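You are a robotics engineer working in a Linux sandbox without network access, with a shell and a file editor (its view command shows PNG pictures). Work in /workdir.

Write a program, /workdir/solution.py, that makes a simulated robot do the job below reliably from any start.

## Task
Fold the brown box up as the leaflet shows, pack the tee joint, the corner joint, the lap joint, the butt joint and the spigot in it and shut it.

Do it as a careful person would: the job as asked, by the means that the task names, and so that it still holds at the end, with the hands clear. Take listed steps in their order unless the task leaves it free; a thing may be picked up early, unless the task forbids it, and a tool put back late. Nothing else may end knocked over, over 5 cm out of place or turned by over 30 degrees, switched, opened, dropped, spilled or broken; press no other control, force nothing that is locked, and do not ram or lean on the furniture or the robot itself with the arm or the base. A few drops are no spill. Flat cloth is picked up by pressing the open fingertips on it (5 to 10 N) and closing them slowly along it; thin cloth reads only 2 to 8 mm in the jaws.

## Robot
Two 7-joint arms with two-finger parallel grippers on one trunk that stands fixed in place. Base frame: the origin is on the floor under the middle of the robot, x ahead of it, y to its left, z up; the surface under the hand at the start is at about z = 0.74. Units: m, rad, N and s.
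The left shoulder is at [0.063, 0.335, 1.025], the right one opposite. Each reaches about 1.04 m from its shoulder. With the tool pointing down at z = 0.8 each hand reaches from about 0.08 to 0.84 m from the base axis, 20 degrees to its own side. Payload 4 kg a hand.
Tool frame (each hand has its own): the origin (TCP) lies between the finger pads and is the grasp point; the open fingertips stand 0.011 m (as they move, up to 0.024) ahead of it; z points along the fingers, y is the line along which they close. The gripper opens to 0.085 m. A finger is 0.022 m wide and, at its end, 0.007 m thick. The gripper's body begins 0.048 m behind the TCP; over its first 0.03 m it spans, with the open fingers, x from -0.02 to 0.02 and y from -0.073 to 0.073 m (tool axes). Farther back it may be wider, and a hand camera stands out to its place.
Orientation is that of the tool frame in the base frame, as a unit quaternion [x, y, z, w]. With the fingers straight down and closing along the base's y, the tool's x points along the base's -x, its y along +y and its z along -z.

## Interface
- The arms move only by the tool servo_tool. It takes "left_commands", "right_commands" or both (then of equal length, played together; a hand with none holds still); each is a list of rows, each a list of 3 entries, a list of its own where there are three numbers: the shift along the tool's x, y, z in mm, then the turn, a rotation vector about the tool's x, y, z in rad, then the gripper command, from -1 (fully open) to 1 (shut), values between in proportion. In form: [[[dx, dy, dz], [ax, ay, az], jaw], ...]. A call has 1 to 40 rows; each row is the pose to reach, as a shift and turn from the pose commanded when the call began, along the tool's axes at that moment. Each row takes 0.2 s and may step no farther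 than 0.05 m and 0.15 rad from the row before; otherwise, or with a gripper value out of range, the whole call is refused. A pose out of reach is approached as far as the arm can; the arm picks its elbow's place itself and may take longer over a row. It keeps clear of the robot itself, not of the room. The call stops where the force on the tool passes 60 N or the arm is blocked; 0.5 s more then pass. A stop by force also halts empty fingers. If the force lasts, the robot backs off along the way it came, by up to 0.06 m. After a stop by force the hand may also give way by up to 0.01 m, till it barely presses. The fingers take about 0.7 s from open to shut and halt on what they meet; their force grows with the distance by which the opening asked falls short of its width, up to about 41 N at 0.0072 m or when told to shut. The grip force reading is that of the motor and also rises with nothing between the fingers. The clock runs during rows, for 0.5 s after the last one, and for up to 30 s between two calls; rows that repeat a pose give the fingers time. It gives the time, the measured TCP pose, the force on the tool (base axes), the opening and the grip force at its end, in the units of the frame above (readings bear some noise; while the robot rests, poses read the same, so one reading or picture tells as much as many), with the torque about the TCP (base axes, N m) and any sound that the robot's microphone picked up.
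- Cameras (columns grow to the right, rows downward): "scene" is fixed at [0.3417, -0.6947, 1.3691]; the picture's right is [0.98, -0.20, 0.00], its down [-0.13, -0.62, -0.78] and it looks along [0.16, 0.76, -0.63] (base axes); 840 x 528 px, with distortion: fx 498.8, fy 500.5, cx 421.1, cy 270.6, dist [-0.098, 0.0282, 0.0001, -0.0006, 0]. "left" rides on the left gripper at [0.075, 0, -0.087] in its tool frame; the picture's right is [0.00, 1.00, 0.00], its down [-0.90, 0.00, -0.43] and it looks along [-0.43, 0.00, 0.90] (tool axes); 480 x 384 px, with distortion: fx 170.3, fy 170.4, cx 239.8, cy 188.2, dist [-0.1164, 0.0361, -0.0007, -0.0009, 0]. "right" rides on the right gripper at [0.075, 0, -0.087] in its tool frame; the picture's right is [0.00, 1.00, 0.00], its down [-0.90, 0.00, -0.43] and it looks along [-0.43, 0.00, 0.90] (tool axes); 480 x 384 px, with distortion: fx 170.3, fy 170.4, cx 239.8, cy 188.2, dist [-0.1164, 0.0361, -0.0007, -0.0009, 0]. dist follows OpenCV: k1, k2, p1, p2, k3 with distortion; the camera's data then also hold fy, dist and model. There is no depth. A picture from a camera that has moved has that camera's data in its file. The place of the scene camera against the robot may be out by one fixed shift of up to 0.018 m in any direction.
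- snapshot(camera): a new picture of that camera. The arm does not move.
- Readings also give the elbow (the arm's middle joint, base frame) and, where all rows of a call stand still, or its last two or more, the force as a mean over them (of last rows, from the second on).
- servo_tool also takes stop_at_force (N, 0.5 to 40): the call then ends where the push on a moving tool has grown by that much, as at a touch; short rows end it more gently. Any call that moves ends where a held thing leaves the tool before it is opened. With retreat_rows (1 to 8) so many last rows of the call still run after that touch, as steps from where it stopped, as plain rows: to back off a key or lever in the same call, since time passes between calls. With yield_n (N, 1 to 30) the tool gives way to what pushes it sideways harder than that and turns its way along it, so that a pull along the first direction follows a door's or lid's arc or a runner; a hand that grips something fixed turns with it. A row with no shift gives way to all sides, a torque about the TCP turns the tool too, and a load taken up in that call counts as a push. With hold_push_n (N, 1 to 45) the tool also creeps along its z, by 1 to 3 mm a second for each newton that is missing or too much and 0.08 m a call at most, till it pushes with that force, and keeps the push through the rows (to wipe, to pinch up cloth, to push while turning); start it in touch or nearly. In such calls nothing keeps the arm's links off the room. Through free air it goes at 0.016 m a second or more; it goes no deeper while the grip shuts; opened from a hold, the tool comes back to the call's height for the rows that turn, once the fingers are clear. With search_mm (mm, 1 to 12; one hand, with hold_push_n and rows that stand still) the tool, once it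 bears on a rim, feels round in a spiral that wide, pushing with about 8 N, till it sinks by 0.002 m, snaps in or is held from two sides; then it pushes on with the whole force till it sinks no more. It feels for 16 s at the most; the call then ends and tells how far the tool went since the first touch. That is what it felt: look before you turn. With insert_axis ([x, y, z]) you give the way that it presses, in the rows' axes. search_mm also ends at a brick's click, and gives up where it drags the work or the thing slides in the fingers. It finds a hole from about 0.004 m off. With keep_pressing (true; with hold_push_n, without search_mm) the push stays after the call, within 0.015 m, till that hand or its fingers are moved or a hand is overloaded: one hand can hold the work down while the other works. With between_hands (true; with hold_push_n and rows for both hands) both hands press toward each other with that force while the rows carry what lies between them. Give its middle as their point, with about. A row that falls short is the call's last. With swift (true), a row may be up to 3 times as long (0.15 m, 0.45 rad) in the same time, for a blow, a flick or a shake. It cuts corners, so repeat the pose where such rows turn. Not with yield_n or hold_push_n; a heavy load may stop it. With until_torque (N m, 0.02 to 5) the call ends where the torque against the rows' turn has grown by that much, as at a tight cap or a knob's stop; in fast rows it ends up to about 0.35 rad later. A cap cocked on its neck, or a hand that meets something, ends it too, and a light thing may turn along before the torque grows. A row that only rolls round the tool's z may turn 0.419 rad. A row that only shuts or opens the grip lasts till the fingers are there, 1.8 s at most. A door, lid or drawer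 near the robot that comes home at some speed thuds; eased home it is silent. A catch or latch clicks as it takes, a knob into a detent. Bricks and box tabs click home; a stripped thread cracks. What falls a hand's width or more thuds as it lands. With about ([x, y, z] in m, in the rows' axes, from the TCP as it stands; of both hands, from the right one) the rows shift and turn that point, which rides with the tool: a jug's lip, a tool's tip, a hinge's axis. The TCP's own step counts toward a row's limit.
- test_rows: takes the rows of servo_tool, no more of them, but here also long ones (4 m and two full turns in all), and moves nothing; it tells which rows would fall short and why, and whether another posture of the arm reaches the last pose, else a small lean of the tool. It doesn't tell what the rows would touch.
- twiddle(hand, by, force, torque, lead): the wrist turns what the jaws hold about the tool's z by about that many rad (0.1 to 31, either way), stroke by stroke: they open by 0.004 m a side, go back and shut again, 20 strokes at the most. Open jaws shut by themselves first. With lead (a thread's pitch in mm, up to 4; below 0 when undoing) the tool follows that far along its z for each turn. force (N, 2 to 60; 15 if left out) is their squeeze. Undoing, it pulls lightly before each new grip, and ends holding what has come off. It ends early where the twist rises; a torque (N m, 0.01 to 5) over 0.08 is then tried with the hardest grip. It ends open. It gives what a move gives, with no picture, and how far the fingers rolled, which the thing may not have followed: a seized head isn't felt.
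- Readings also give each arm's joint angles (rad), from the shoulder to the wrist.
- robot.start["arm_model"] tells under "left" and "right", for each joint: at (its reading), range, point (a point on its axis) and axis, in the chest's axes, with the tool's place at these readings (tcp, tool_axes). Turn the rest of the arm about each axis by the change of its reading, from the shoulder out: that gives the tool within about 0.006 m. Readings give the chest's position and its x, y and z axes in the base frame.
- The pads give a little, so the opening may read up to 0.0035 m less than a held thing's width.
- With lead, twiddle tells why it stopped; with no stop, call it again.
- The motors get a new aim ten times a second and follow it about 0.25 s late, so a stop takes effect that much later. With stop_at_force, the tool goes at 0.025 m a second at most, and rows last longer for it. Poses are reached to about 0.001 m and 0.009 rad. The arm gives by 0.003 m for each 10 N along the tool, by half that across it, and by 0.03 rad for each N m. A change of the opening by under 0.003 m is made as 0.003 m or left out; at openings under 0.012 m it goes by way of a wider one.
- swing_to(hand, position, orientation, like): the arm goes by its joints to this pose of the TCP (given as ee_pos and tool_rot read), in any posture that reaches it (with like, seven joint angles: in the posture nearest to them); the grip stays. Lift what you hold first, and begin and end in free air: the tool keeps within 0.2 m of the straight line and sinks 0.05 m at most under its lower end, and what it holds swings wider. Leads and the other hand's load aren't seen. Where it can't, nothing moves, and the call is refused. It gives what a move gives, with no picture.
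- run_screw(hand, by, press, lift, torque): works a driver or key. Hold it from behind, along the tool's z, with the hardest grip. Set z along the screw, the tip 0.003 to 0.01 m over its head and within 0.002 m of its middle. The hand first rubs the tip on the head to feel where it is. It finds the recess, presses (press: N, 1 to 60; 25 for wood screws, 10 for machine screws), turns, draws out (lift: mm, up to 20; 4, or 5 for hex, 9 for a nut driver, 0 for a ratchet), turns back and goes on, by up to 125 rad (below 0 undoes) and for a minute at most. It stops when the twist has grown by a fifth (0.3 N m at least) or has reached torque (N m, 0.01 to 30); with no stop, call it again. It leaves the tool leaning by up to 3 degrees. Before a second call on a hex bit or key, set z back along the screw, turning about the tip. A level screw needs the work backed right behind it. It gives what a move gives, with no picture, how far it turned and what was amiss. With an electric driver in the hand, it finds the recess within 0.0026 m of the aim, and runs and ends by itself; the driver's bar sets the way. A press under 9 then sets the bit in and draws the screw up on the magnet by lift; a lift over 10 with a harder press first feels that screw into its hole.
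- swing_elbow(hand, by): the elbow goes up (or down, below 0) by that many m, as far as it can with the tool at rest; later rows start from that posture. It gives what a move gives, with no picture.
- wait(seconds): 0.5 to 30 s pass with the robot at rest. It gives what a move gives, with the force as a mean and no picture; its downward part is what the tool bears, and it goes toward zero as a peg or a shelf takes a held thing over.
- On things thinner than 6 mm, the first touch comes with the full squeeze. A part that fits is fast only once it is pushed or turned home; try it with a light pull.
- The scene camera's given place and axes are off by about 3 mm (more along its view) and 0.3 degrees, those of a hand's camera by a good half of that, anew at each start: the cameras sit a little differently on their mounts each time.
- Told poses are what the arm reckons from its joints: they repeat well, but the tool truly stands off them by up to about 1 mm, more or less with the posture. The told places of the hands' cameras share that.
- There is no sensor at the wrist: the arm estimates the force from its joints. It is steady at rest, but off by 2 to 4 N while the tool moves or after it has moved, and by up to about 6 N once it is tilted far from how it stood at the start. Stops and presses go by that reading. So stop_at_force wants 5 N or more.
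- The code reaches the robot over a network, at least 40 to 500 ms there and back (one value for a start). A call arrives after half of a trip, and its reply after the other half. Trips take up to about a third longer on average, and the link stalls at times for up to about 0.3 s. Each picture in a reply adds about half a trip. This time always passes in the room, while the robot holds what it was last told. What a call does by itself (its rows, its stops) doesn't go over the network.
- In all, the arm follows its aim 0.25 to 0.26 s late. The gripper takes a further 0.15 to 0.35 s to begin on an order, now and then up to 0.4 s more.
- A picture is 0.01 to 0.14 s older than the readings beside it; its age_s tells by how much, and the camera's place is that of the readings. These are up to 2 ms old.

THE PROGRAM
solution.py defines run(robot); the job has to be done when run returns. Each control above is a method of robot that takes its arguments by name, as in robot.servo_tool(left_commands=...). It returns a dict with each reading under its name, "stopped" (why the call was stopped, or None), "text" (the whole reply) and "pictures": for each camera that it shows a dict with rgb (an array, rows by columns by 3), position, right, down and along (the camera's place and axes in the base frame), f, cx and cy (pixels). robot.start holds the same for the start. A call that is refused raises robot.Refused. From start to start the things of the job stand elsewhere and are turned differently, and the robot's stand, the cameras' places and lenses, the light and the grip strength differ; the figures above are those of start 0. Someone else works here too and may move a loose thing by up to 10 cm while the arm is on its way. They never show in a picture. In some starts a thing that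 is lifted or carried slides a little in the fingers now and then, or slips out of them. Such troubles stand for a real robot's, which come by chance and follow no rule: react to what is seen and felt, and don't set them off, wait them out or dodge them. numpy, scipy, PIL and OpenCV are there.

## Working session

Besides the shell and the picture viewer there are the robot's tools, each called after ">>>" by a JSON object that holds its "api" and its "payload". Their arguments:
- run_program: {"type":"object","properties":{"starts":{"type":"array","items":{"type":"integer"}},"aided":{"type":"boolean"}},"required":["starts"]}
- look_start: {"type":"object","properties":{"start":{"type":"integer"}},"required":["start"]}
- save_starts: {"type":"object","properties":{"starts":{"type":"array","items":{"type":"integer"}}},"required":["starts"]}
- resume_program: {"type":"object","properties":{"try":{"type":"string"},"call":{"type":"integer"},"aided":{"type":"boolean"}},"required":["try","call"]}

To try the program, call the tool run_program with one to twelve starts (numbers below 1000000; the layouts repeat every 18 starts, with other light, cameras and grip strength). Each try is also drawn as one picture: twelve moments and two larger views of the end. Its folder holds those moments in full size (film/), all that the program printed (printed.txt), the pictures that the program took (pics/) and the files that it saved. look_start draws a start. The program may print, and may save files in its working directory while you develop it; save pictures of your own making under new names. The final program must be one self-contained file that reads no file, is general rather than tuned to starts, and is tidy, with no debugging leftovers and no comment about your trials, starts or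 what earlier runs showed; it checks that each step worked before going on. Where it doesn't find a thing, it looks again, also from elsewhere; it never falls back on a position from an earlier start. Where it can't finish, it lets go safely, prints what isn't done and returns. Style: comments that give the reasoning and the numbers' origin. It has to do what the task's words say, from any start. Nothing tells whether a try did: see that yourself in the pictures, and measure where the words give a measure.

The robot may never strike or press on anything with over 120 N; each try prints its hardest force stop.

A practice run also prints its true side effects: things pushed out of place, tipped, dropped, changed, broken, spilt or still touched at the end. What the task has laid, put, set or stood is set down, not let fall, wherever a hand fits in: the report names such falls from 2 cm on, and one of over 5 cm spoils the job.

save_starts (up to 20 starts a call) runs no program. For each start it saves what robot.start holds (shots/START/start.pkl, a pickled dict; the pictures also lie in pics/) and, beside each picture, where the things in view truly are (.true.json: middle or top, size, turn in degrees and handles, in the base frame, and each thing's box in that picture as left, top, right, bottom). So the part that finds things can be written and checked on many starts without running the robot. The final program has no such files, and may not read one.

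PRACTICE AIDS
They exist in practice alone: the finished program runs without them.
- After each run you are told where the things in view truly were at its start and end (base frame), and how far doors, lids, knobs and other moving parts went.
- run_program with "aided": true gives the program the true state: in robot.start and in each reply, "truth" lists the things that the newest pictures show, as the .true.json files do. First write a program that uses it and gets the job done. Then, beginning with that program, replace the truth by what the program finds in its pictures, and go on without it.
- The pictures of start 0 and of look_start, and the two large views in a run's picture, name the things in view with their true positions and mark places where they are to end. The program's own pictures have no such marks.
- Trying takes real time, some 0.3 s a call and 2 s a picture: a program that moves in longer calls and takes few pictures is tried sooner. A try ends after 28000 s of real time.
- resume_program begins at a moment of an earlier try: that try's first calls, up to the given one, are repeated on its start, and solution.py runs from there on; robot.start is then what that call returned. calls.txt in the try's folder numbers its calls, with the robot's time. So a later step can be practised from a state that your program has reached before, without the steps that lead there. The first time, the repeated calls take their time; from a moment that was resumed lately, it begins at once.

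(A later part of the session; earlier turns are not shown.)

>>> {"api": "resume_program", "payload": {"try": "048_start0", "call": 165, "aided": true}}

```text
start 0: the program ran to its end; ended at 388 s after 16 calls; force stops 0; side effects: none; picture: runs/049_start0/film.png
truly, at the start (base frame, m): brown box middle [0.466, 0.001, 0.741], turned -76.0 degrees; tee joint middle [0.466, 0.426, 0.75], turned 27.0 degrees; brown box inside top [0.468, 0.001, 0.743], turned -76.0 degrees; corner joint middle [0.557, 0.215, 0.75], turned -56.0 degrees; lap joint middle [0.472, 0.324, 0.748], turned 4.0 degrees; butt joint middle [0.445, -0.354, 0.747], turned -83.0 degrees; spigot middle [0.453, -0.209, 0.75], turned -157.0 degrees; brown box right side middle [0.497, -0.121, 0.741], turned to 0.0 degrees (shut 90.0, open 0.0); brown box right back ear middle [0.589, -0.097, 0.741], turned to 0.0 degrees (shut 90.0, open 0.0); brown box right front ear middle [0.402, -0.145, 0.741], turned to -0.0 degrees (shut 90.0, open 0.0); brown box back wall middle [0.559, 0.024, 0.741], turned to -0.0 degrees (shut 90.0, open 0.0); brown box right lid wing middle [0.678, -0.064, 0.741], turned to 0.0 degrees (shut 90.0, open 0.0); brown box front wall middle [0.373, -0.023, 0.741], turned to -0.0 degrees (shut 90.0, open 0.0); brown box wall top middle [0.347, -0.029, 0.741], turned to -0.0 degrees (shut 90.0, open 0.0); brown box lid middle [0.647, 0.046, 0.741], turned to -0.0 degrees (shut 90.0, open 0.0); brown box inner wall middle [0.321, -0.036, 0.741], turned to -0.0 degrees (shut 90.0, open 0.0)
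truly, at the end (base frame, m): brown box middle [0.379, -0.001, 0.741], turned -93.0 degrees; tee joint middle [0.466, 0.426, 0.75], turned 27.0 degrees; brown box inside top [0.38, -0.001, 0.743], turned -93.0 degrees; corner joint middle [0.6, 0.33, 0.75], turned -56.0 degrees; lap joint middle [0.472, 0.324, 0.748], turned 4.0 degrees; butt joint middle [0.445, -0.354, 0.747], turned -83.0 degrees; spigot middle [0.56, -0.33, 0.75], turned -157.0 degrees; brown box lid flap middle [0.459, -0.005, 0.929], turned to -2.6 degrees (shut 90.0, open 0.0); brown box lid middle [0.471, -0.005, 0.844], turned to 49.3 degrees (shut 90.0, open 0.0); brown box left lid wing middle [0.457, 0.091, 0.844], turned to 94.7 degrees (shut 90.0, open 0.0); brown box right lid wing middle [0.449, -0.1, 0.844], turned to 92.9 degrees (shut 90.0, open 0.0); brown box wall top middle [0.31, 0.002, 0.79], turned to 87.7 degrees (shut 90.0, open 0.0); brown box inner wall middle [0.314, 0.002, 0.766], turned to 91.4 degrees (shut 90.0, open 0.0); brown box front wall middle [0.307, 0.002, 0.766], turned to 89.4 degrees (shut 90.0, open 0.0); brown box back wall middle [0.466, -0.005, 0.76], turned to 49.5 degrees (shut 90.0, open 0.0); brown box left back ear middle [0.451, 0.07, 0.765], turned to 89.0 degrees (shut 90.0, open 0.0)
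truly, parts that move: brown box right side turns from 90 (shut) to 0 (open) degrees: 0 at the start, 0 to 91.5 on the way, 91.5 at the end; brown box right back ear turns from 90 (shut) to 0 (open) degrees: 0 at the start, 0 to 0 on the way, 0 at the end; brown box right front ear turns from 90 (shut) to 0 (open) degrees: -0 at the start, -0 to -0 on the way, -0 at the end; brown box back wall turns from 90 (shut) to 0 (open) degrees: -0 at the start, -0 to 90.5 on the way, 49.5 at the end; brown box right lid wing turns from 90 (shut) to 0 (open) degrees: 0 at the start, 0 to 94 on the way, 92.9 at the end; brown box front wall turns from 90 (shut) to 0 (open) degrees: -0 at the start, -0 to 89.4 on the way, 89.4 at the end; brown box wall top turns from 90 (shut) to 0 (open) degrees: -0 at the start, -0 to 87.8 on the way, 87.7 at the end; brown box lid turns from 90 (shut) to 0 (open) degrees: -0 at the start, -0 to 92.3 on the way, 49.3 at the end
STOP stopped in row 3 (left hand): the held thing left the tool; the commanded pose i
slack l err [0. 0. 0.] F [-1.3  3.8  2. ] w 62.4 g 1 
slack t=357 [0.377, -0.002, 0.741] -92.0  lidflap=96 bw=89.0 wt=87.7 lid=80 iw=91.4 fw=89.4 lbe=90 llidwing=96 ls=92 rlidwing=94
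let go t=359 [0.374, -0.002, 0.741] -92.0  lidflap=71 bw=83.3 lid=66 lbe=89 wt=87.7 llidwing=96 iw=91.4 fw=89.4 ls=92 rlidwing=94
STOP stopped in row 11 (left hand): the held thing left the tool; the commanded pose 
home l err [0.4 1.4 7.1] F [-3.5 -0.4 13.7] w 0.0 g 31 
home t=363 [0.379, -0.001, 0.741] -93.0  wt=87.7 lidflap=-34 bw=87.9 iw=91.4 lid=92 fw=89.4 lbe=90 llidwing=95 ls=92 rlidwing=93
off t=367 [0.379, -0.001, 0.741] -93.0  lidflap=-3 lid=49 llidwing=95 rlidwing=93 wt=87.7 iw=91.4 fw=89.4 bw=49.5 lbe=89
later t=388 [0.379, -0.001, 0.741] -93.0  lidflap=-3 lid=49 llidwing=95 rlidwing=93 wt=87.7 iw=91.4 fw=89.4 bw=49.5 lbe=89
```

```bash
cd /workdir/dev; ls -la; cat lib2.py
```

```text
total 156
drwxr-xr-x 2 agent agent  4096 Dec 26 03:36 .
drwxr-xr-x 7 agent agent  4096 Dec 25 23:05 ..
-rw-r--r-- 1 agent agent  1411 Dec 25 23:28 e1.py
-rw-r--r-- 1 agent agent  1880 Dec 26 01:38 e10.py
-rw-r--r-- 1 agent agent   459 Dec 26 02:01 e11.py
-rw-r--r-- 1 agent agent  1495 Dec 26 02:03 e12.py
-rw-r--r-- 1 agent agent  2359 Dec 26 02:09 e13.py
-rw-r--r-- 1 agent agent  1440 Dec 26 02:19 e14.py
-rw-r--r-- 1 agent agent  1287 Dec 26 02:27 e15.py
-rw-r--r-- 1 agent agent   877 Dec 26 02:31 e16.py
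-rw-r--r-- 1 agent agent  2586 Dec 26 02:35 e17.py
-rw-r--r-- 1 agent agent  2254 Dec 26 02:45 e18.py
-rw-r--r-- 1 agent agent  3240 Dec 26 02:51 e19.py
-rw-r--r-- 1 agent agent  1536 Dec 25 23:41 e2.py
-rw-r--r-- 1 agent agent  2011 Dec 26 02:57 e20.py
-rw-r--r-- 1 agent agent  3015 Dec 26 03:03 e21.py
-rw-r--r-- 1 agent agent   989 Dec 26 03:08 e22.py
-rw-r--r-- 1 agent agent  1111 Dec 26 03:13 e23.py
-rw-r--r-- 1 agent agent  2651 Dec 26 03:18 e24.py
-rw-r--r-- 1 agent agent  2378 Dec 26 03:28 e25.py
-rw-r--r-- 1 agent agent  1394 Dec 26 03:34 e26.py
-rw-r--r-- 1 agent agent  1273 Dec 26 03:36 e27.py
-rw-r--r-- 1 agent agent  1480 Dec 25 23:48 e3.py
-rw-r--r-- 1 agent agent  1786 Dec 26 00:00 e4.py
-rw-r--r-- 1 agent agent   776 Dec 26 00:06 e5.py
-rw-r--r-- 1 agent agent   954 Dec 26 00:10 e6.py
-rw-r--r-- 1 agent agent  1010 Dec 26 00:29 e7.py
-rw-r--r-- 1 agent agent   197 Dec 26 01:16 e8.py
-rw-r--r-- 1 agent agent   655 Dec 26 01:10 e9.py
-rw-r--r-- 1 agent agent   967 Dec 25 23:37 handview.py
-rw-r--r-- 1 agent agent  2910 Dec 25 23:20 lib0.py
-rw-r--r-- 1 agent agent  5019 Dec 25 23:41 lib1.py
-rw-r--r-- 1 agent agent 11093 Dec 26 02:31 lib2.py
-rw-r--r-- 1 agent agent   602 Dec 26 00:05 orthoall.py
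-rw-r--r-- 1 agent agent   895 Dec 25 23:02 poses.json
-rw-r--r-- 1 agent agent  1058 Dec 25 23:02 util.py
import math, time
import numpy as np, cv2
from scipy.spatial.transform import Rotation as Rot
np.set_printoptions(suppress=True, precision=1, linewidth=200)
SIDE={'right':1,'left':-1}; OTHER={'right':'left','left':'right'}
def sind(a): return math.sin(math.radians(a))
def cosd(a): return math.cos(math.radians(a))
def rotv(v): return Rot.from_rotvec(v).as_matrix()
def rz(deg): return rotv([0,0,math.radians(deg)])
def tip_ahead(w):
    y=37-(85.4-w)/2
    return math.sqrt(57.5**2-y*y)-33.4
def jaw_for(w): return float(np.clip(1-2*w/85,-1,1))
def axes(q): return rotv(np.radians([-q[5],q[4],0]))@rz(q[3])@np.diag([1.,-1,-1])
class Frame:
    def __init__(s,x,y,heading,z=740.):
        s.o=np.array([x,y,z],float); s.heading=heading; s.R=rz(heading-90)
    def world(s,p): return s.o+np.asarray(p,float)@s.R.T
    def local(s,p): return (np.asarray(p,float)-s.o)@s.R
    def pose(s,hand,at,cam=90,lean=(0,0),w=0,touch=(0,0)):
        """touch: offset of the point `at` from the middle of the tips, along box x,y"""
        q=np.array([0,0,0,s.heading-SIDE[hand]*cam,*(s.R[:2,:2]@lean),w],float)
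        tilt=rotv(np.radians([-q[5],q[4],0]))
        q[:3]=s.world(at)-tilt@s.R@[touch[0],touch[1],-tip_ahead(w)]
        return q
class Rig:
    def __init__(s,robot):
        s.r=robot; s.last=robot.start; s.cmd={}; s.shot={}; s.T={}
        if 'left_ee_pos' not in s.last: s.last=robot.wait(seconds=0.5)
        for h in SIDE:
            s.cmd[h]=np.array([0,0,0,SIDE[h]*38,0,0,s.last[h+'_gripper_width']*1000])
            s.cmd[h]=s.meas(h)
            if s.cmd[h][6]<1: s.cmd[h][6]=0
    def meas(s,h):
        R=Rot.from_quat(s.last[h+'_tool_rot']).as_matrix()
        up=-R[:,2]; t=math.degrees(math.acos(min(1,up[2]))); lean=up[:2]*t/max(1e-9,math.hypot(*up[:2]))
        x=rotv(np.radians([-lean[1],lean[0],0])).T@R[:,0]
        yaw=math.degrees(math.atan2(x[1],x[0])); yaw+=360*round((s.cmd[h][3]-yaw)/360)
        return np.array([*(np.array(s.last[h+'_ee_pos'])*1000),yaw,*lean,s.cmd[h][6]])
    def force(s,h): return np.array(s.last[h+'_contact_force'])
    def width(s,h): return s.last[h+'_gripper_width']*1000
    def dense(s,h,way,step):
        q0=s.cmd[h]; out=[]
        for q in way:
            d=q-q0
            n=max(1,math.ceil(np.linalg.norm(d[:3])/step-1e-6),math.ceil(np.linalg.norm(d[3:6])/8.0-1e-6))
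            for k in range(1,n+1): out.append(np.r_[(q0+d*k/n)[:6],q[6]])
            q0=q
        return out
    def go(s,ways,step=45,**kw):
        ways={h:s.dense(h,w,step) for h,w in ways.items()}
        n=max(map(len,ways.values()))
        for w in ways.values(): w+= [w[-1]]*(n-len(w))
        i=0
        while i<n:
            args={}
            for h,way in ways.items():
                q0=s.cmd[h]; R0=axes(q0)
                args[h+'_commands']=[[(R0.T@(q-q0)[:3]).tolist(),Rot.from_matrix(R0.T@axes(q)).as_rotvec().tolist(),jaw_for(q[6])] for q in way[i:i+40]]
            s.last=s.r.servo_tool(**args,**kw)
            extra={k for k in s.last if k not in KNOWN and not k.startswith('stopped') and 'mean' not in k and k!='stops so far'}
            if extra: print('EXTRA',{k:s.last[k] for k in extra})
            for line in s.last['text'].splitlines():
                if any(k in line for k in ('sound','click','hear','thud')): print('TEXT',line[:200])
            for h,way in ways.items():
                s.cmd[h]=way[i:i+40][-1]
                if s.last['stopped'] or any(k.startswith(h+' hand out of reach') for k in s.last): s.cmd[h]=s.meas(h)
            if s.last['stopped']:
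                print('STOP',s.last['stopped'][:80])
                if 'held thing' in s.last['stopped']:
                    k=i+int(s.last['stopped'].split()[3])
                    if k<n: return s.go({h:w[k:] for h,w in ways.items()},50,**kw)
                break
            i+=40
        return s.last
    def swing(s,h,q,like):
        s.last=s.r.swing_to(hand=h,position=(q[:3]/1000).tolist(),orientation=Rot.from_matrix(axes(q)).as_quat().tolist(),like=like)
        s.cmd[h]=np.r_[q[:6],s.cmd[h][6]]
    def sync(s,h):
        s.cmd[h]=s.meas(h)
    def wait(s,t): s.last=s.r.wait(seconds=t)
    def snap(s,c):
        s.shot=s.r.snapshot(camera=c); return s.shot['pictures'][c]
    def truth(s,tag='',*cams):
        T={}
        for c in cams or ('scene',):
            s.snap(c); T.update({t['name']:t for t in s.shot.get('truth',[])})
        s.T.update(T); b=T.get('brown box',{})
        print(tag,'t=%.0f'%s.last['time_s'],b.get('centre'),b.get('yaw'),b.get('tilt') or '',' '.join(('%s=%.1f' if 'wall' in n else '%s=%.0f')%(''.join(x[0] if x not in('flap','wing','lid') else x for x in n[10:].split()),t['now']) for n,t in T.items() if abs(t.get('now',0))>0.9))
    def tell(s,h,tag='',B=None,j=False):
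        d=s.meas(h)-s.cmd[h]; R=B.R if B else np.eye(3)
        print(tag,h[0],'err',d[:3]@R,'F',s.force(h)@R,'w %.1f g %.0f'%(s.width(h),s.last[h+'_grasp_force']),np.array(s.last[h+'_joint angles']) if j else '')
KNOWN={'stopped','text','time_s','truth','pictures','chest position','chest axes'}|{h+k for h in SIDE for k in ('_ee_pos','_tool_rot','_contact_force','_ft_torque','_gripper_width','_grasp_force','_joint angles','_elbow'," joints allow a turn about the tool's z of")}
def up(q,z):
    q=q.copy(); q[2]=max(q[2],740+z); return q
def down(q,d):
    q=q.copy(); q[2]-=d; return q
def jaw(q,w):
    q=q.copy(); q[6]=w; return q
def travel(g,goals,z=110):
    g.go({h:[up(g.cmd[h],z),up(q,z),q] for h,q in goals.items()})
def holder(B,h,at,lean=18,z=3):
    s=SIDE[h]
    return B.pose(h,(*at,z),90,(s*lean,0),0,(s*11,0))
def home(g):
    for h in SIDE:
        s=SIDE[h]
        g.swing(h,np.array([430,-s*220,1000,s*90,0,0,0.]),[-0.2,0.55,-0.85,1.5,0.42,1.3,0.9])
def pick_place(g,h,p,yaw,to,width=40):
    s=SIDE[h]
    yaw=(yaw+90)%180-90+0
    P=lambda xy,z,w:np.array([*xy,740+z+tip_ahead(width),yaw,0,0,w],float)
    travel(g,{h:P(p,70,70)},z=120); g.snap(h)
    g.go({h:[P(p,15,62),P(p,2,62)]},step=25)
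    g.go({h:[P(p,2,0)]}); g.tell(h,'grip')
    g.go({h:[P(p,50,0),P(to,50,0),P(to,10,0),P(to,2,0)]}); g.tell(h,'set')
    g.go({h:[P(to,2,60)]})
    g.go({h:[P(to,100,60)]})
def clamp_move(g,B,B2):
    def Q(F,h,x,z): return F.pose(h,(SIDE[h]*x,0,z),-90,touch=(-SIDE[h]*11,0))
    travel(g,{h:Q(B,h,158,8) for h in SIDE})
    g.go({h:[Q(B,h,158,-1.5),Q(B,h,145.5,-1.5)] for h in SIDE},step=6)
    for h in SIDE: g.tell(h,'clamp',B,True)
    n=int(max(np.linalg.norm(B2.o-B.o)/12,abs(B2.heading-B.heading)/3))+1
    Fs=[Frame(*(B.o+(B2.o-B.o)*k/n)[:2],B.heading+(B2.heading-B.heading)*k/n) for k in range(1,n+1)]
    g.go({h:[Q(F,h,145.5,-1.5) for F in Fs] for h in SIDE})
    for h in SIDE: g.tell(h,'moved',B2)
    g.go({h:[Q(B2,h,149,-0.5),Q(B2,h,156,1),Q(B2,h,160,100)] for h in SIDE})
class Panel:
    def __init__(s,B,h,hinge,u,L,cam,w=40,lean=8):
        s.B,s.h,s.hinge,s.u,s.L,s.cam,s.w,s.lean=B,h,np.array(hinge,float),np.array(u,float),L,cam,w,lean
    def at(s,x,z,shift=(0,0)):
        return s.B.pose(s.h,(*(s.hinge+s.u*x+shift),z),s.cam,s.u*s.lean,s.w,s.u*s.w/2)
    def arc(s,r,a,shift=(0,0)):
        return s.at(r*cosd(a)+1.5*sind(a),1.5+r*sind(a)-1.5*cosd(a),shift)
def pressed(h,q,depth,bias=0):
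    away=q[:2]-[63,-SIDE[h]*335]; q=down(q,depth); q[:2]+=bias-0.4*depth*away/np.linalg.norm(away); return q
def lift(g,P,hold,inter=15,zmax=24,press=17,z=110):
    h=P.h; o=OTHER[h]; L=P.L
    travel(g,{o:down(hold,-8),h:P.at(L+8,8)},z)
    g.go({o:[hold,pressed(o,hold,press,P.B.R[:2,:2]@P.u*4)],h:[P.at(L+7,3),P.at(L+6,-1.5),P.at(L-inter,-1.5)]},step=6); g.tell(h,'push',P.B)
    g.go({h:[P.at(math.sqrt(L*L-z*z)-inter,z) for z in np.arange(0.5,zmax+1,2.4)]}); g.tell(h,'lifted',P.B); g.tell(o,'hold',P.B)
def retake(P,zmax=24,inter=9):
    L=P.L
    return [P.at(L-8,zmax-4),P.at(L+2,zmax-8),P.at(L+3,1.5),P.at(L-inter/2,1.5),P.at(L-inter,1.5)]
def side(g,B,h,top=162,dwell=12):
    s=SIDE[h]; o=OTHER[h]
    P=Panel(B,h,(s*101.6,0),(s,0),48,0)
    lift(g,P,holder(B,o,(-s*50,0)))
    g.go({h:retake(P)+[P.arc(39,a) for a in range(7,50,7)]+[P.arc(39,a) for a in range(60,top,13)]+[P.arc(39,top)]}); g.tell(h,top,B)
    g.wait(dwell)
    g.go({h:[P.arc(40,a) for a in range(top-20,79,-20)]+[P.arc(42,65),P.arc(70,65)]})
    g.truth('rest',h)
def ear(g,B,h,e):
    s=SIDE[h]
    E=lambda x,y,z=9: B.pose(h,(s*x,e*y,z),90)
    travel(g,{h:E(148,110)},z=75)
    g.go({h:[E(120,111),E(100,112),E(82,111),E(68,104),E(57,90),E(52,72),E(54,54),E(62,40),E(73,32),E(84,29),E(84,29)]},step=20); g.tell(h,'ear',B)
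    g.go({h:[E(70,32),E(55,38,30),E(50,40,70)]})
def ears(g,B):
    for h in ('left','right'):
        if h=='right':
            hold=holder(B,'left',(-30,0))
            travel(g,{'left':down(hold,-8),'right':B.pose('right',(150,-110,90))},z=75); g.go({'left':[down(hold,9)]},step=6)
        for e in (-1,1): ear(g,B,h,e)
def nudge(g,B):
    N=lambda h,x,z=25: B.pose(h,(SIDE[h]*x,0,z),90,touch=(-SIDE[h]*11,0))
    travel(g,{h:N(h,125) for h in SIDE},z=75)
    g.go({h:[N(h,110),N(h,101),N(h,101),N(h,112)] for h in SIDE},step=8)
def front_up(g,B,x=10):
    h='right'
    P=Panel(B,h,(x,-71.7),(0,-1),99.5,90)
    lift(g,P,holder(B,'left',(-20,35))+np.r_[B.R@[0,-5,0],0,0,0,0],inter=10,zmax=55,press=16,z=80)
    g.go({h:[P.at(88,48),P.at(102,36),P.at(103,4),P.at(93,4)]+[P.arc(92,a) for a in range(6,91,7)]}); g.tell(h,'up',B)
def kink(g,B,x=12):
    h='right'
    O=lambda z,w: B.pose(h,(x,-73.2,z),90,(0,0),w,(0,-w/2))
    def G(al,ga,w=0,d=21):
        q=B.pose(h,(x,-71.7-48*cosd(al)-d*cosd(ga),1.5+48*sind(al)+d*sind(ga)),90,(0,ga-90),3 if w==0 else w); q[6]=w; return q
    g.go({h:[O(88,34),O(82,26),O(76,18),O(71,10),O(70.5,6),G(90,90),G(90,90),G(90,90)]}); g.tell(h,'pinched',B)
    g.go({h:[G(90-82*k/12,90+25*k/12) for k in range(1,13)]}); g.tell(h,'swing',B); g.truth('swung',h)
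    g.go({h:[G(20,105),G(30,95),G(35,90),G(35,90,40),G(35,90,40),G(35,90,40,60)]}); g.truth('let go',h)
def roll(g,B):
    h='right'; o='left'
    Q=lambda y,z,l=0: B.pose(h,(52,y,z),90,(6,l))
    g.go({h:[Q(-140,110),Q(-140,55)]})
    g.go({h:[Q(-115,62),Q(-100,70),Q(-82,74),Q(-66,73),Q(-50,66),Q(-40,56),Q(-36,46)]},step=12); g.tell(h,'horiz',B); g.truth('horiz',h)
    if g.force(h)[2]>35 or g.last['stopped']: return
    def S(yp,z,w): return B.pose(o,(-56,yp,z),90,(0,0),w,(0,-w/2))
    g.go({o:[up(g.cmd[o],95),S(-96,72,85),S(-96,50,85),S(-96,20,85),S(-80,20,85),S(-73.5,20,85)]},step=25); g.tell(o,'straddle',B); g.truth('straddle',o)
    g.go({h:[Q(-37,38,4),Q(-41,30,8),Q(-47,24,12),Q(-52,20,15)]},step=6); g.tell(h,'down',B); g.tell(o,'back',B); g.truth('down',o,h)
    if g.force(h)[2]>45 or g.last['stopped']: return
    g.go({o:[S(-73.5,20,w) for w in (70,55,42,32,24,18,14,14)]},step=8); g.tell(o,'14',B); g.truth('14',o)
    g.go({o:[B.pose(o,(-56,-68.4,20),90)]*5}); g.tell(o,'shut',B); g.truth('shut',o)
    g.go({h:[Q(-35,30,10),Q(-35,62),Q(-67,62),Q(-67,54),Q(-67,40)]},step=10); g.tell(h,'top',B); g.truth('top',o)
    g.go({h:[Q(-67,100)],o:[B.pose(o,(-56,-68.4,20),90,w=30)]*4}); g.truth('free','left')
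    if g.width(o)>28: g.go({o:[B.pose(o,(-56,-68.4,100),90,w=30)]})
```

```bash
cd /workdir/dev; for f in e6 e8 e10 e12 e13 e24 e25 e26 e27; do echo "#### $f"; cat $f.py; done; ls /workdir/runs | tail -5
```

```text
#### e6
def run(robot):
    t0=time.time()
    g=Rig(robot); B=Frame(466,1,14.2)
    T={t['name']:t for t in robot.start['truth']}
    home(g)
    for h in SIDE: g.tell(h,'home',None,True)
    for h,n,to in (('right','spigot',(560,-330)),('left','corner joint',(600,330))):
        pick_place(g,h,np.array(T[n]['centre'][:2])*1000,T[n]['yaw'],to)
    B2=Frame(450,0,0)
    clamp_move(g,B,B2); B=B2
    g.truth('placed')
    g.go({h:[B.pose(h,(SIDE[h]*170,0,130),90)] for h in SIDE})
    for h in SIDE: g.tell(h,'turned',None,True)
    for h in SIDE: side(g,B,h)
    for h in ('left','right'):
        if h=='right':
            hold=holder(B,'left',(-20,0))
            travel(g,{'left':down(hold,-8),'right':B.pose('right',(150,-110,90))}); g.go({'left':[down(hold,7)]},step=5)
        for e in (-1,1): ear(g,B,h,e)
    g.go({h:[up(g.cmd[h],120),B.pose(h,(SIDE[h]*120,0,150))] for h in SIDE})
    g.truth('end','scene','left','right')
    print(time.time()-t0)
#### e8
def run(robot):
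    g=Rig(robot); B=Frame(449.5,0,0)
    side(g,B,'right'); side(g,B,'left')
    ears(g,B); nudge(g,B)
    g.truth('ears','left','right')
    front_up(g,B); kink(g,B)
    roll(g,B)
#### e10
def bear(g,B,h,hold,press=14):
    g.go({h:[hold,pressed(h,hold,press)]},step=6)
def inner(g,B,x=22,top=125):
    h='right'; o='left'
    P=Panel(B,h,(x,-119.8),(0,-1),51.4,90)
    lift(g,P,holder(B,o,(-15,-92),22),inter=13,zmax=32,press=19,z=75)
    if np.linalg.norm((g.meas(h)-g.cmd[h])[:2])<5: print('slipped'); return
    R=retake(P,32)
    g.go({h:R[:3]})
    hold=holder(B,o,(-40,8))
    travel(g,{o:down(hold,-8)},75); bear(g,B,o,hold,17); g.truth('gap',h)
    g.go({h:R[3:]+[P.arc(42,a) for a in range(7,50,7)]+[P.arc(42,a) for a in range(60,top,13)]+[P.arc(42,top),P.arc(42,90)]}); g.tell(h,top,B); g.truth('top',h)
    return True
def front(g,B,x=22):
    h='right'
    def G(al,ga,w=0,d=28):
        q=B.pose(h,(x,-71.7-48*cosd(al)-d*cosd(ga),1.5+48*sind(al)+d*sind(ga)),90,(0,ga-90),3 if w==0 else w); q[6]=w; return q
    O=lambda z,w: B.pose(h,(x,-121.3,z),90,(0,0),w,(0,-w/2))
    g.go({h:[O(38,34),O(34,26),O(32,18),O(30,10),O(30,6),G(0,90),G(0,90),G(0,90)]}); g.tell(h,'pinched',B)
    g.go({h:[G(85*k/14,90+28*k/14) for k in range(1,15)]}); g.tell(h,'raised',B); g.truth('raised',h)
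    g.go({h:[G(60,118),G(42,115),G(42,115,40),G(42,115,40),G(42,115,40),G(42,115,40,70)]}); g.truth('let go',h)
def roll(g,B):
    h='right'; o='left'
    Q=lambda y,z,l=0: B.pose(h,(52,y,z),90,(6,l))
    g.go({h:[Q(-135,100),Q(-135,25)]})
    g.go({h:[Q(-112,26),Q(-95,36),Q(-80,40),Q(-77,52),Q(-66,58),Q(-50,55),Q(-38,50),Q(-34,46)]},step=10); g.tell(h,'horiz',B); g.truth('horiz',h)
    if g.force(h)[2]>35 or g.last['stopped']: return
    def S(yp,z,w): return B.pose(o,(-56,yp,z),90,(0,0),w,(0,-w/2))
    g.go({o:[up(holder(B,o,(-40,8)),95),S(-96,72,85),S(-96,50,85),S(-96,20,85),S(-80,20,85),S(-73.5,20,85)]},step=25); g.tell(o,'straddle',B); g.truth('straddle',o)
def run(robot):
    g=Rig(robot); B=Frame(451,0,0)
    if not inner(g,B): return
    front(g,B); roll(g,B)
#### e12
def frame(g):
    b=g.T['brown box']; return Frame(b['centre'][0]*1000,b['centre'][1]*1000,b['yaw']+90)
def crease(g,P,hold,top,dwell,inter=14,zmax=22,press=18):
    h=P.h; r=P.L-8
    lift(g,P,hold,inter=inter,zmax=zmax,press=press,z=70)
    if np.linalg.norm((g.meas(h)-g.cmd[h])[:2])<4: print('slipped'); return
    R=retake(P,zmax,8)
    g.go({h:R[:3]}); g.truth('gap',h)
    g.go({h:R[3:]+[P.arc(r,a) for a in range(7,50,7)]+[P.arc(r,a) for a in range(60,top,13)]+[P.arc(r,top)]}); g.tell(h,top,P.B); g.truth('top',h)
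    g.wait(dwell)
    g.go({h:[P.arc(r+1,a) for a in range(top-20,79,-20)]+[P.arc(r+3,65),P.arc(65,65)]})
    g.truth('rest',h)
    return True
def run(robot):
    g=Rig(robot); B=Frame(446,-3,-5)
    h='right'; o='left'
    g.go({o:[up(g.cmd[o],110)]}); g.sync(o); g.sync(h)
    G=lambda F,z,w: F.pose(o,(0,-68.4,z),90,w=w)
    g.go({h:[B.pose(h,(150,0,130))]})
    g.go({o:[G(B,80,30),G(B,20,30)]}); g.go({o:[jaw(G(B,20,10),0)]*5}); g.tell(o,'pinch',B)
    B=Frame(385,0,0)
    g.go({o:[jaw(G(B,20,10),0)]},step=10); g.go({o:[jaw(G(B,20,10),30)]*4+[G(B,80,30)]})
    g.truth('slid','right'); print(g.T['brown box'])
    B=frame(g)
    if not crease(g,Panel(B,h,(25,252.7),(0,1),39,90),holder(B,o,(-30,195),22),168,10,inter=16,zmax=22,press=20): return
    for h in SIDE:
        s=SIDE[h]
        if not crease(g,Panel(B,h,(s*97,200),(s,0),41,0),holder(B,OTHER[h],(-s*45,200)),170,8): return
    g.go({h:[up(g.cmd[h],110)] for h in SIDE}); g.truth('end','left','right')
#### e13
def lid_pt(bw,ld,r,off=0):
    y=71.7+48*cosd(bw)+r*cosd(bw+ld)+off*sind(bw+ld); z=1.5+48*sind(bw)+r*sind(bw+ld)-off*cosd(bw+ld)
    return y,z
def back_up(g,B):
    h='right'; o='left'
    G=lambda z,w: B.pose(o,(-20,-68.4,z),90,w=w)
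    def F(a,lean,w,d=20):
        y,z=lid_pt(a,0,133); y-=d*sind(lean); z+=d*cosd(lean)
        q=B.pose(h,(25,y,z),90,(0,-lean),max(w,3)); q[6]=w; return q
    travel(g,{o:G(25,30),h:F(0,0,30)},75)
    g.go({o:[jaw(G(25,10),0)]*5,h:[F(0,0,0)]*5}); g.tell(h,'pinch',B); g.tell(o,'pinch',B)
    g.go({h:[F(a,a*0.5,0) for a in range(3,51,3)]}); g.tell(h,'raised',B); g.truth('raised','scene')
    g.go({h:[F(28,20,0)]+[F(28,20,40)]*3+[F(28,20,40,60)]},step=20); g.truth('rest','scene')
    def Q(bw,ld,r,x=25): return B.pose(h,(x,*lid_pt(bw,ld,r,1.5)),90,touch=(0,-4.5))
    g.go({h:[B.pose(h,(25,262,140),90),B.pose(h,(25,262,40),90)]})
    g.go({h:[B.pose(h,(25,245,45),90)]+[Q(a,0,120) for a in range(22,92,5)]+[Q(92,0,120)]},step=20); g.tell(h,'up',B); g.truth('up','scene')
    g.wait(8)
    g.go({h:[Q(a,0,120) for a in range(85,34,-10)]+[B.pose(h,(25,250,100),90),B.pose(h,(25,250,220),90)]}); g.truth('rest','scene')
    g.go({o:[jaw(G(25,10),30)]*3+[G(120,30)]})
def pack(g,B,h,name,across,to):
    t=g.T[name]; s=SIDE[h]; p=np.array(t['centre'][:2])*1000; width=t['size'][across]*1000
    yaw=t['yaw']+90*across+90
    yaw=s*100+(yaw-s*100+90)%180-90
    P=lambda z,w:np.array([*p,740+z+tip_ahead(width),yaw,0,0,w],float)
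    D=lambda z,w:jaw(B.pose(h,(*to,z),-180,w=width),w)
    travel(g,{h:P(40,70)},z=220 if g.cmd[h][0]>560 and abs(g.cmd[h][1])<120 else 110)
    g.go({h:[P(15,62),P(2,62)]},step=25)
    g.go({h:[P(2,0)]}); g.tell(h,'grip')
    g.go({h:[P(75,0)]}); g.tell(h,'weight')
    g.go({h:[D(75,0),D(20,0),D(10,0),D(5,0)]}); g.tell(h,'set',B)
    g.go({h:[D(5,width+6)]*3+[D(75,width+6)]})
def run(robot):
    g=Rig(robot); B=Frame(384.3,0,0)
    g.truth('start','scene','left','right')
    back_up(g,B)
    g.go({'left':[B.pose('left',(-200,0,120),90)]})
    pack(g,B,'right','butt joint',0,(50,-24)); pack(g,B,'right','spigot',0,(40,30))
    g.go({'right':[B.pose('right',(220,0,120),90)]})
    pack(g,B,'left','tee joint',0,(0,-24)); pack(g,B,'left','corner joint',1,(-50,-24)); pack(g,B,'left','lap joint',0,(-40,29))
    g.go({'left':[B.pose('left',(-200,0,120),90)]})
    g.truth('packed','scene')
#### e24
def crease(g,P,hold,top,dwell,inter=14,zmax=22,press=18):
    h=P.h; r=P.L-8
    lift(g,P,hold,inter=inter,zmax=zmax,press=press,z=70)
    if np.linalg.norm((g.meas(h)-g.cmd[h])[:2])<4: print('slipped'); return
    R=retake(P,zmax,8)
    g.go({h:R+[P.arc(r,a) for a in range(7,50,7)]+[P.arc(r,a) for a in range(60,top,13)]+[P.arc(r,top),down(P.arc(r,top),3)]}); g.tell(h,top,P.B)
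    g.wait(dwell)
    g.go({h:[P.arc(r+1,a) for a in range(top-20,79,-20)]+[P.arc(r+3,65),P.arc(65,65)]})
    g.truth('rest',h)
    return True
def lid_pt(bw,ld,r,off=0):
    y=71.7+48*cosd(bw)+r*cosd(bw+ld)+off*sind(bw+ld); z=1.5+48*sind(bw)+r*sind(bw+ld)-off*cosd(bw+ld)
    return np.array([y,z])
def run(robot):
    g=Rig(robot); B=Frame(384.3,0,0)
    h='right'; o='left'
    P=Panel(B,h,(25,252.7),(0,1),39,90)
    g.cmd[h]=retake(P,22,8)[2]; g.cmd[o]=pressed(o,holder(B,o,(-30,195),22),20,P.B.R[:2,:2]@P.u*4)
    g.go({h:retake(P,22,8)[3:]+[P.arc(31,a) for a in range(7,50,7)]+[P.arc(31,a) for a in range(60,116,11)]}); g.tell(h,'top',B); g.truth('top',h)
    g.go({h:[P.arc(32,a) for a in range(100,50,-20)]+[P.arc(34,40),P.arc(65,40)]}); g.truth('rest',h)
    for h in SIDE:
        s=SIDE[h]
        if not crease(g,Panel(B,h,(s*97,200),(s,0),41,0),holder(B,OTHER[h],(-s*45,200)),158,8): return
    h='right'; o='left'
    G=lambda d,w: B.pose(o,(-66-d*sind(42),-68.4,36+d*cosd(42)),90,(-42,0),w=w)
    def W(a,slip,w=0,d=-17,tilt=5):
        M=rotv([math.radians(a),0,0])@rotv([0,-math.radians(tilt),0])
        u=M@[0,sind(slip),cosd(slip)]
        p=np.array([97,*lid_pt(a,0,63.5 if a else 62)])+M@[0,0,25]+d*u
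        t=math.degrees(math.acos(u[2])); lean=u[:2]*t/math.hypot(*u[:2])
        x=rotv(np.radians([-lean[1],lean[0],0])).T@M[:,0]
        return jaw(B.pose(h,p,-180-math.degrees(math.atan2(x[1],x[0])),lean,max(w,3)),w)
    def C(a,lean,s,d=0):
        y,z=lid_pt(a,0,134.5,1.5)-s*np.array([sind(lean),cosd(lean)]); return B.pose(h,(0,y-d,z),0,(0,lean),touch=(0,-11))
    def Q(bw,ld,r=112,lean=0): return B.pose(h,(0,*lid_pt(bw,ld,r,1.5)),0,(0,lean),touch=(0,-11))
    g.go({o:[up(g.cmd[o],100),G(70,26),G(0,26)],h:[up(g.cmd[h],100),W(0,20,30,70),W(0,20,30)]})
    g.go({o:[jaw(G(0,10),0)]*5+[jaw(down(G(0,10),3),0)],h:[W(0,20,8)]*3+[W(0,20,1.5)]*3}); g.tell(h,'pinch',B,True); g.tell(o,'pinch',B,True)
    g.go({h:[W(a,20+a/3,1.5) for a in range(3,46,3)]}); g.tell(h,'45',B,True); g.truth('45','scene')
    g.go({h:[W(a,20+a/3,1.5) for a in range(48,94,3)]}); g.tell(h,'92',B,True); g.truth('92','scene',o)
    g.wait(10)
    g.go({h:[W(a,50,1.5) for a in range(87,50,-4)]+[W(51,50,30)]*3+[W(51,50,30,70)]},step=25); g.truth('rest','scene',o,h)
#### e25
def lid_pt(bw,ld,r,off=0):
    y=71.7+48*cosd(bw)+r*cosd(bw+ld)+off*sind(bw+ld); z=1.5+48*sind(bw)+r*sind(bw+ld)-off*cosd(bw+ld)
    return np.array([y,z])
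def run(robot):
    g=Rig(robot); B=Frame(383.5,0.5,0)
    h='right'; o='left'
    G=lambda d,w: B.pose(o,(-66-d*sind(42),-68.4,36+d*cosd(42)),90,(-42,0),w=w)
    g.cmd[o]=jaw(down(G(0,10),3),0)
    def C(a,lean,s,d=0):
        y,z=lid_pt(a,0,134.5,1.5)-s*np.array([sind(lean),cosd(lean)]); return B.pose(h,(30,y-d,z),0,(0,lean),touch=(0,-11))
    def Q(bw,ld,r=112,lean=0,side=0): return B.pose(h,(30,*lid_pt(bw,ld,r,1.5)),0,(side,lean),touch=(0,-11))
    def Fl(ld,fl,push=0,sink=0,r=23):
        a=90+ld+fl; y,z=lid_pt(90,ld,133)+r*np.array([cosd(a),sind(a)])+1.5*np.array([sind(a),-cosd(a)])
        return B.pose(o,(-20,y+push,z-sink),90,(-12,-8),85,(0,-42.5))
    K=lambda y,z: B.pose(h,(-20,y,z),0,(5,15),touch=(0,-11))
    g.go({h:[B.pose(h,(170,120,200),-180),B.pose(h,(160,215,150),0),C(42,4,25,-14)]})
    g.go({h:[C(a,np.clip((a-40)*1.0,4,25),30) for a in range(42,66,4)]+[Q(a,0,104,25) for a in range(70,91,5)]+[Q(91,a,104+a/8,25-a/2.5,a*0.45) for a in range(4,49,4)]}); g.tell(h,'48',B); g.tell(o,'48',B); g.truth('48','scene')
    g.go({o:[jaw(G(0,10),16)]*3+[G(70,16),B.pose(o,(-150,-50,160),90,(-20,-8),85),Fl(48,53,0,-15)]},step=30); g.tell(o,'hover',B,True); g.truth('hover','scene')
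    g.go({o:[Fl(48,53),Fl(52,56,0,1),Fl(56,58,0,1),Fl(60,60,0,1)]},step=8); g.tell(o,'over',B); g.tell(h,'over',B); g.truth('over','scene')
    g.go({h:[Q(91,48,80,10,20)+[0,0,15,0,0,0,0],K(90,110),K(90,42),K(73,42)]},step=25); g.tell(h,'back',B,True); g.truth('back','scene')
    g.go({o:[Fl(61,68,1,1),Fl(62,76,3,2),Fl(63,84,5,2),Fl(64,92,7,3),Fl(66,100,8,3),Fl(69,106,9,3)],h:[K(73-d,42) for d in (1,3,5,7,8,9)]}); g.tell(o,'bent',B); g.tell(h,'bent',B); g.truth('bent','scene')
    g.go({o:[Fl(a,106,9,3-(a-69)/6) for a in range(70,80)]}); g.tell(o,'in',B); g.tell(h,'in',B); g.truth('in','scene')
    g.go({o:[Fl(79,106,4,1),Fl(79,106,-2,0),Fl(79,106,-12,-2),Fl(79,106,-15,-50)],h:[K(68,42),K(70,42)]}); g.truth('let go','scene')
    T=lambda z: B.pose(o,(-20,-45,z),90,(-8,-5))
    g.go({o:[T(110),T(95),T(80),T(51),T(44)]},step=8); g.tell(o,'home',B); g.truth('home','scene',o)
    g.go({o:[T(60),T(160)],h:[K(85,42),K(100,160)]},step=15); g.truth('off','scene',o,h)
    g.wait(20); g.truth('later','scene',o,h)
#### e26
def lid_pt(bw,ld,r,off=0):
    y=71.7+48*cosd(bw)+r*cosd(bw+ld)+off*sind(bw+ld); z=1.5+48*sind(bw)+r*sind(bw+ld)-off*cosd(bw+ld)
    return np.array([y,z])
def run(robot):
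    g=Rig(robot); B=Frame(382,-1,-1.5)
    h='right'; o='left'
    def Q(bw,ld,r=112,lean=0,side=0): return B.pose(h,(30,*lid_pt(bw,ld,r,1.5)),0,(side,lean),touch=(0,-11))
    def Fl(ld,fl,push=0,sink=0,r=23,w=62,gap=0):
        a=90+ld+fl; N=lid_pt(90,ld,133)+r*np.array([cosd(a),sind(a)])+1.5*np.array([sind(a),-cosd(a)])
        depth=r*sind(fl)-1.5*cosd(fl)+1.5+gap
        tilt=math.degrees(math.asin(depth/w))-(90-ld)
        return B.pose(o,(-20,N[0]+push,N[1]-sink),90,(-8,-tilt),w,(0,-w/2))
    K=lambda y,z: B.pose(h,(-15,y,z),0,(5,25),touch=(0,-11))
    g.go({o:[Fl(48,53,0,-12,gap=12)]})
    g.go({o:[Fl(48,53,gap=12),Fl(52,56,0,1,gap=9),Fl(56,58,0,1,gap=6),Fl(60,60,0,1,gap=3),Fl(64,62,0,1,gap=1)]},step=8); g.tell(o,'over',B); g.tell(h,'over',B); g.truth('over','scene')
    g.go({h:[Q(91,48,80,20,20)+[0,0,15,0,0,0,0],K(95,100),K(90,42),K(73,42)]},step=25); g.tell(h,'back',B,True); g.truth('back','scene')
    for ld,fl,d in ((65,70,1),(66,78,2.5),(67,86,4),(68,94,5),(69,102,6)):
        g.go({o:[Fl(ld,fl,d,2)],h:[K(73-d,42)]}); g.tell(o,'bent',B); g.tell(h,'bent',B); g.truth('bent','scene')
    g.go({o:[Fl(a,103,6,2) for a in range(70,79)]}); g.tell(o,'in',B); g.tell(h,'in',B); g.truth('in','scene')
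#### e27
def lid_pt(bw,ld,r,off=0):
    y=71.7+48*cosd(bw)+r*cosd(bw+ld)+off*sind(bw+ld); z=1.5+48*sind(bw)+r*sind(bw+ld)-off*cosd(bw+ld)
    return np.array([y,z])
def run(robot):
    g=Rig(robot); B=Frame(382,-1,-1.5)
    h='right'; o='left'
    def Q(bw,ld,r=112,lean=0,side=0): return B.pose(h,(30,*lid_pt(bw,ld,r,1.5)),0,(side,lean),touch=(0,-11))
    def Fl(ld,fl,push=0,sink=0,r=23,w=62,gap=0):
        a=90+ld+fl; N=lid_pt(90,ld,133)+r*np.array([cosd(a),sind(a)])+1.5*np.array([sind(a),-cosd(a)])
        depth=r*sind(fl)-1.5*cosd(fl)+1.5+gap
        tilt=math.degrees(math.asin(depth/w))-(90-ld)
        return B.pose(o,(-20,N[0]+push,N[1]-sink),90,(-8,-tilt),w,(0,-w/2))
    K=lambda y,z: B.pose(h,(-15,y,z),0,(5,25),touch=(0,-11))
    g.cmd[o]=Fl(78,103,6,2); g.cmd[h]=K(67,42)
    g.go({o:[Fl(78,103,2,2),Fl(78,103,-3,2),Fl(78,103,-8,1)],h:[K(69,42),K(71,42)]}); g.tell(o,'slack',B); g.truth('slack','scene')
    g.go({o:[Fl(78,103,-8,-45)]},step=10); g.truth('let go','scene')
    T=lambda z: B.pose(o,(-15,-45,z),90,(-8,-5))
    g.go({o:[T(110),T(110),T(110),T(85),T(51),T(45)]},step=8); g.tell(o,'home',B); g.truth('home','scene',o)
    g.go({o:[T(60),T(200)],h:[K(85,42),K(100,200)]},step=15); g.truth('off','scene',o,h)
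    g.wait(20); g.truth('later','scene',o,h)
045_start0
046_start0
047_start0
048_start0
049_start0
```

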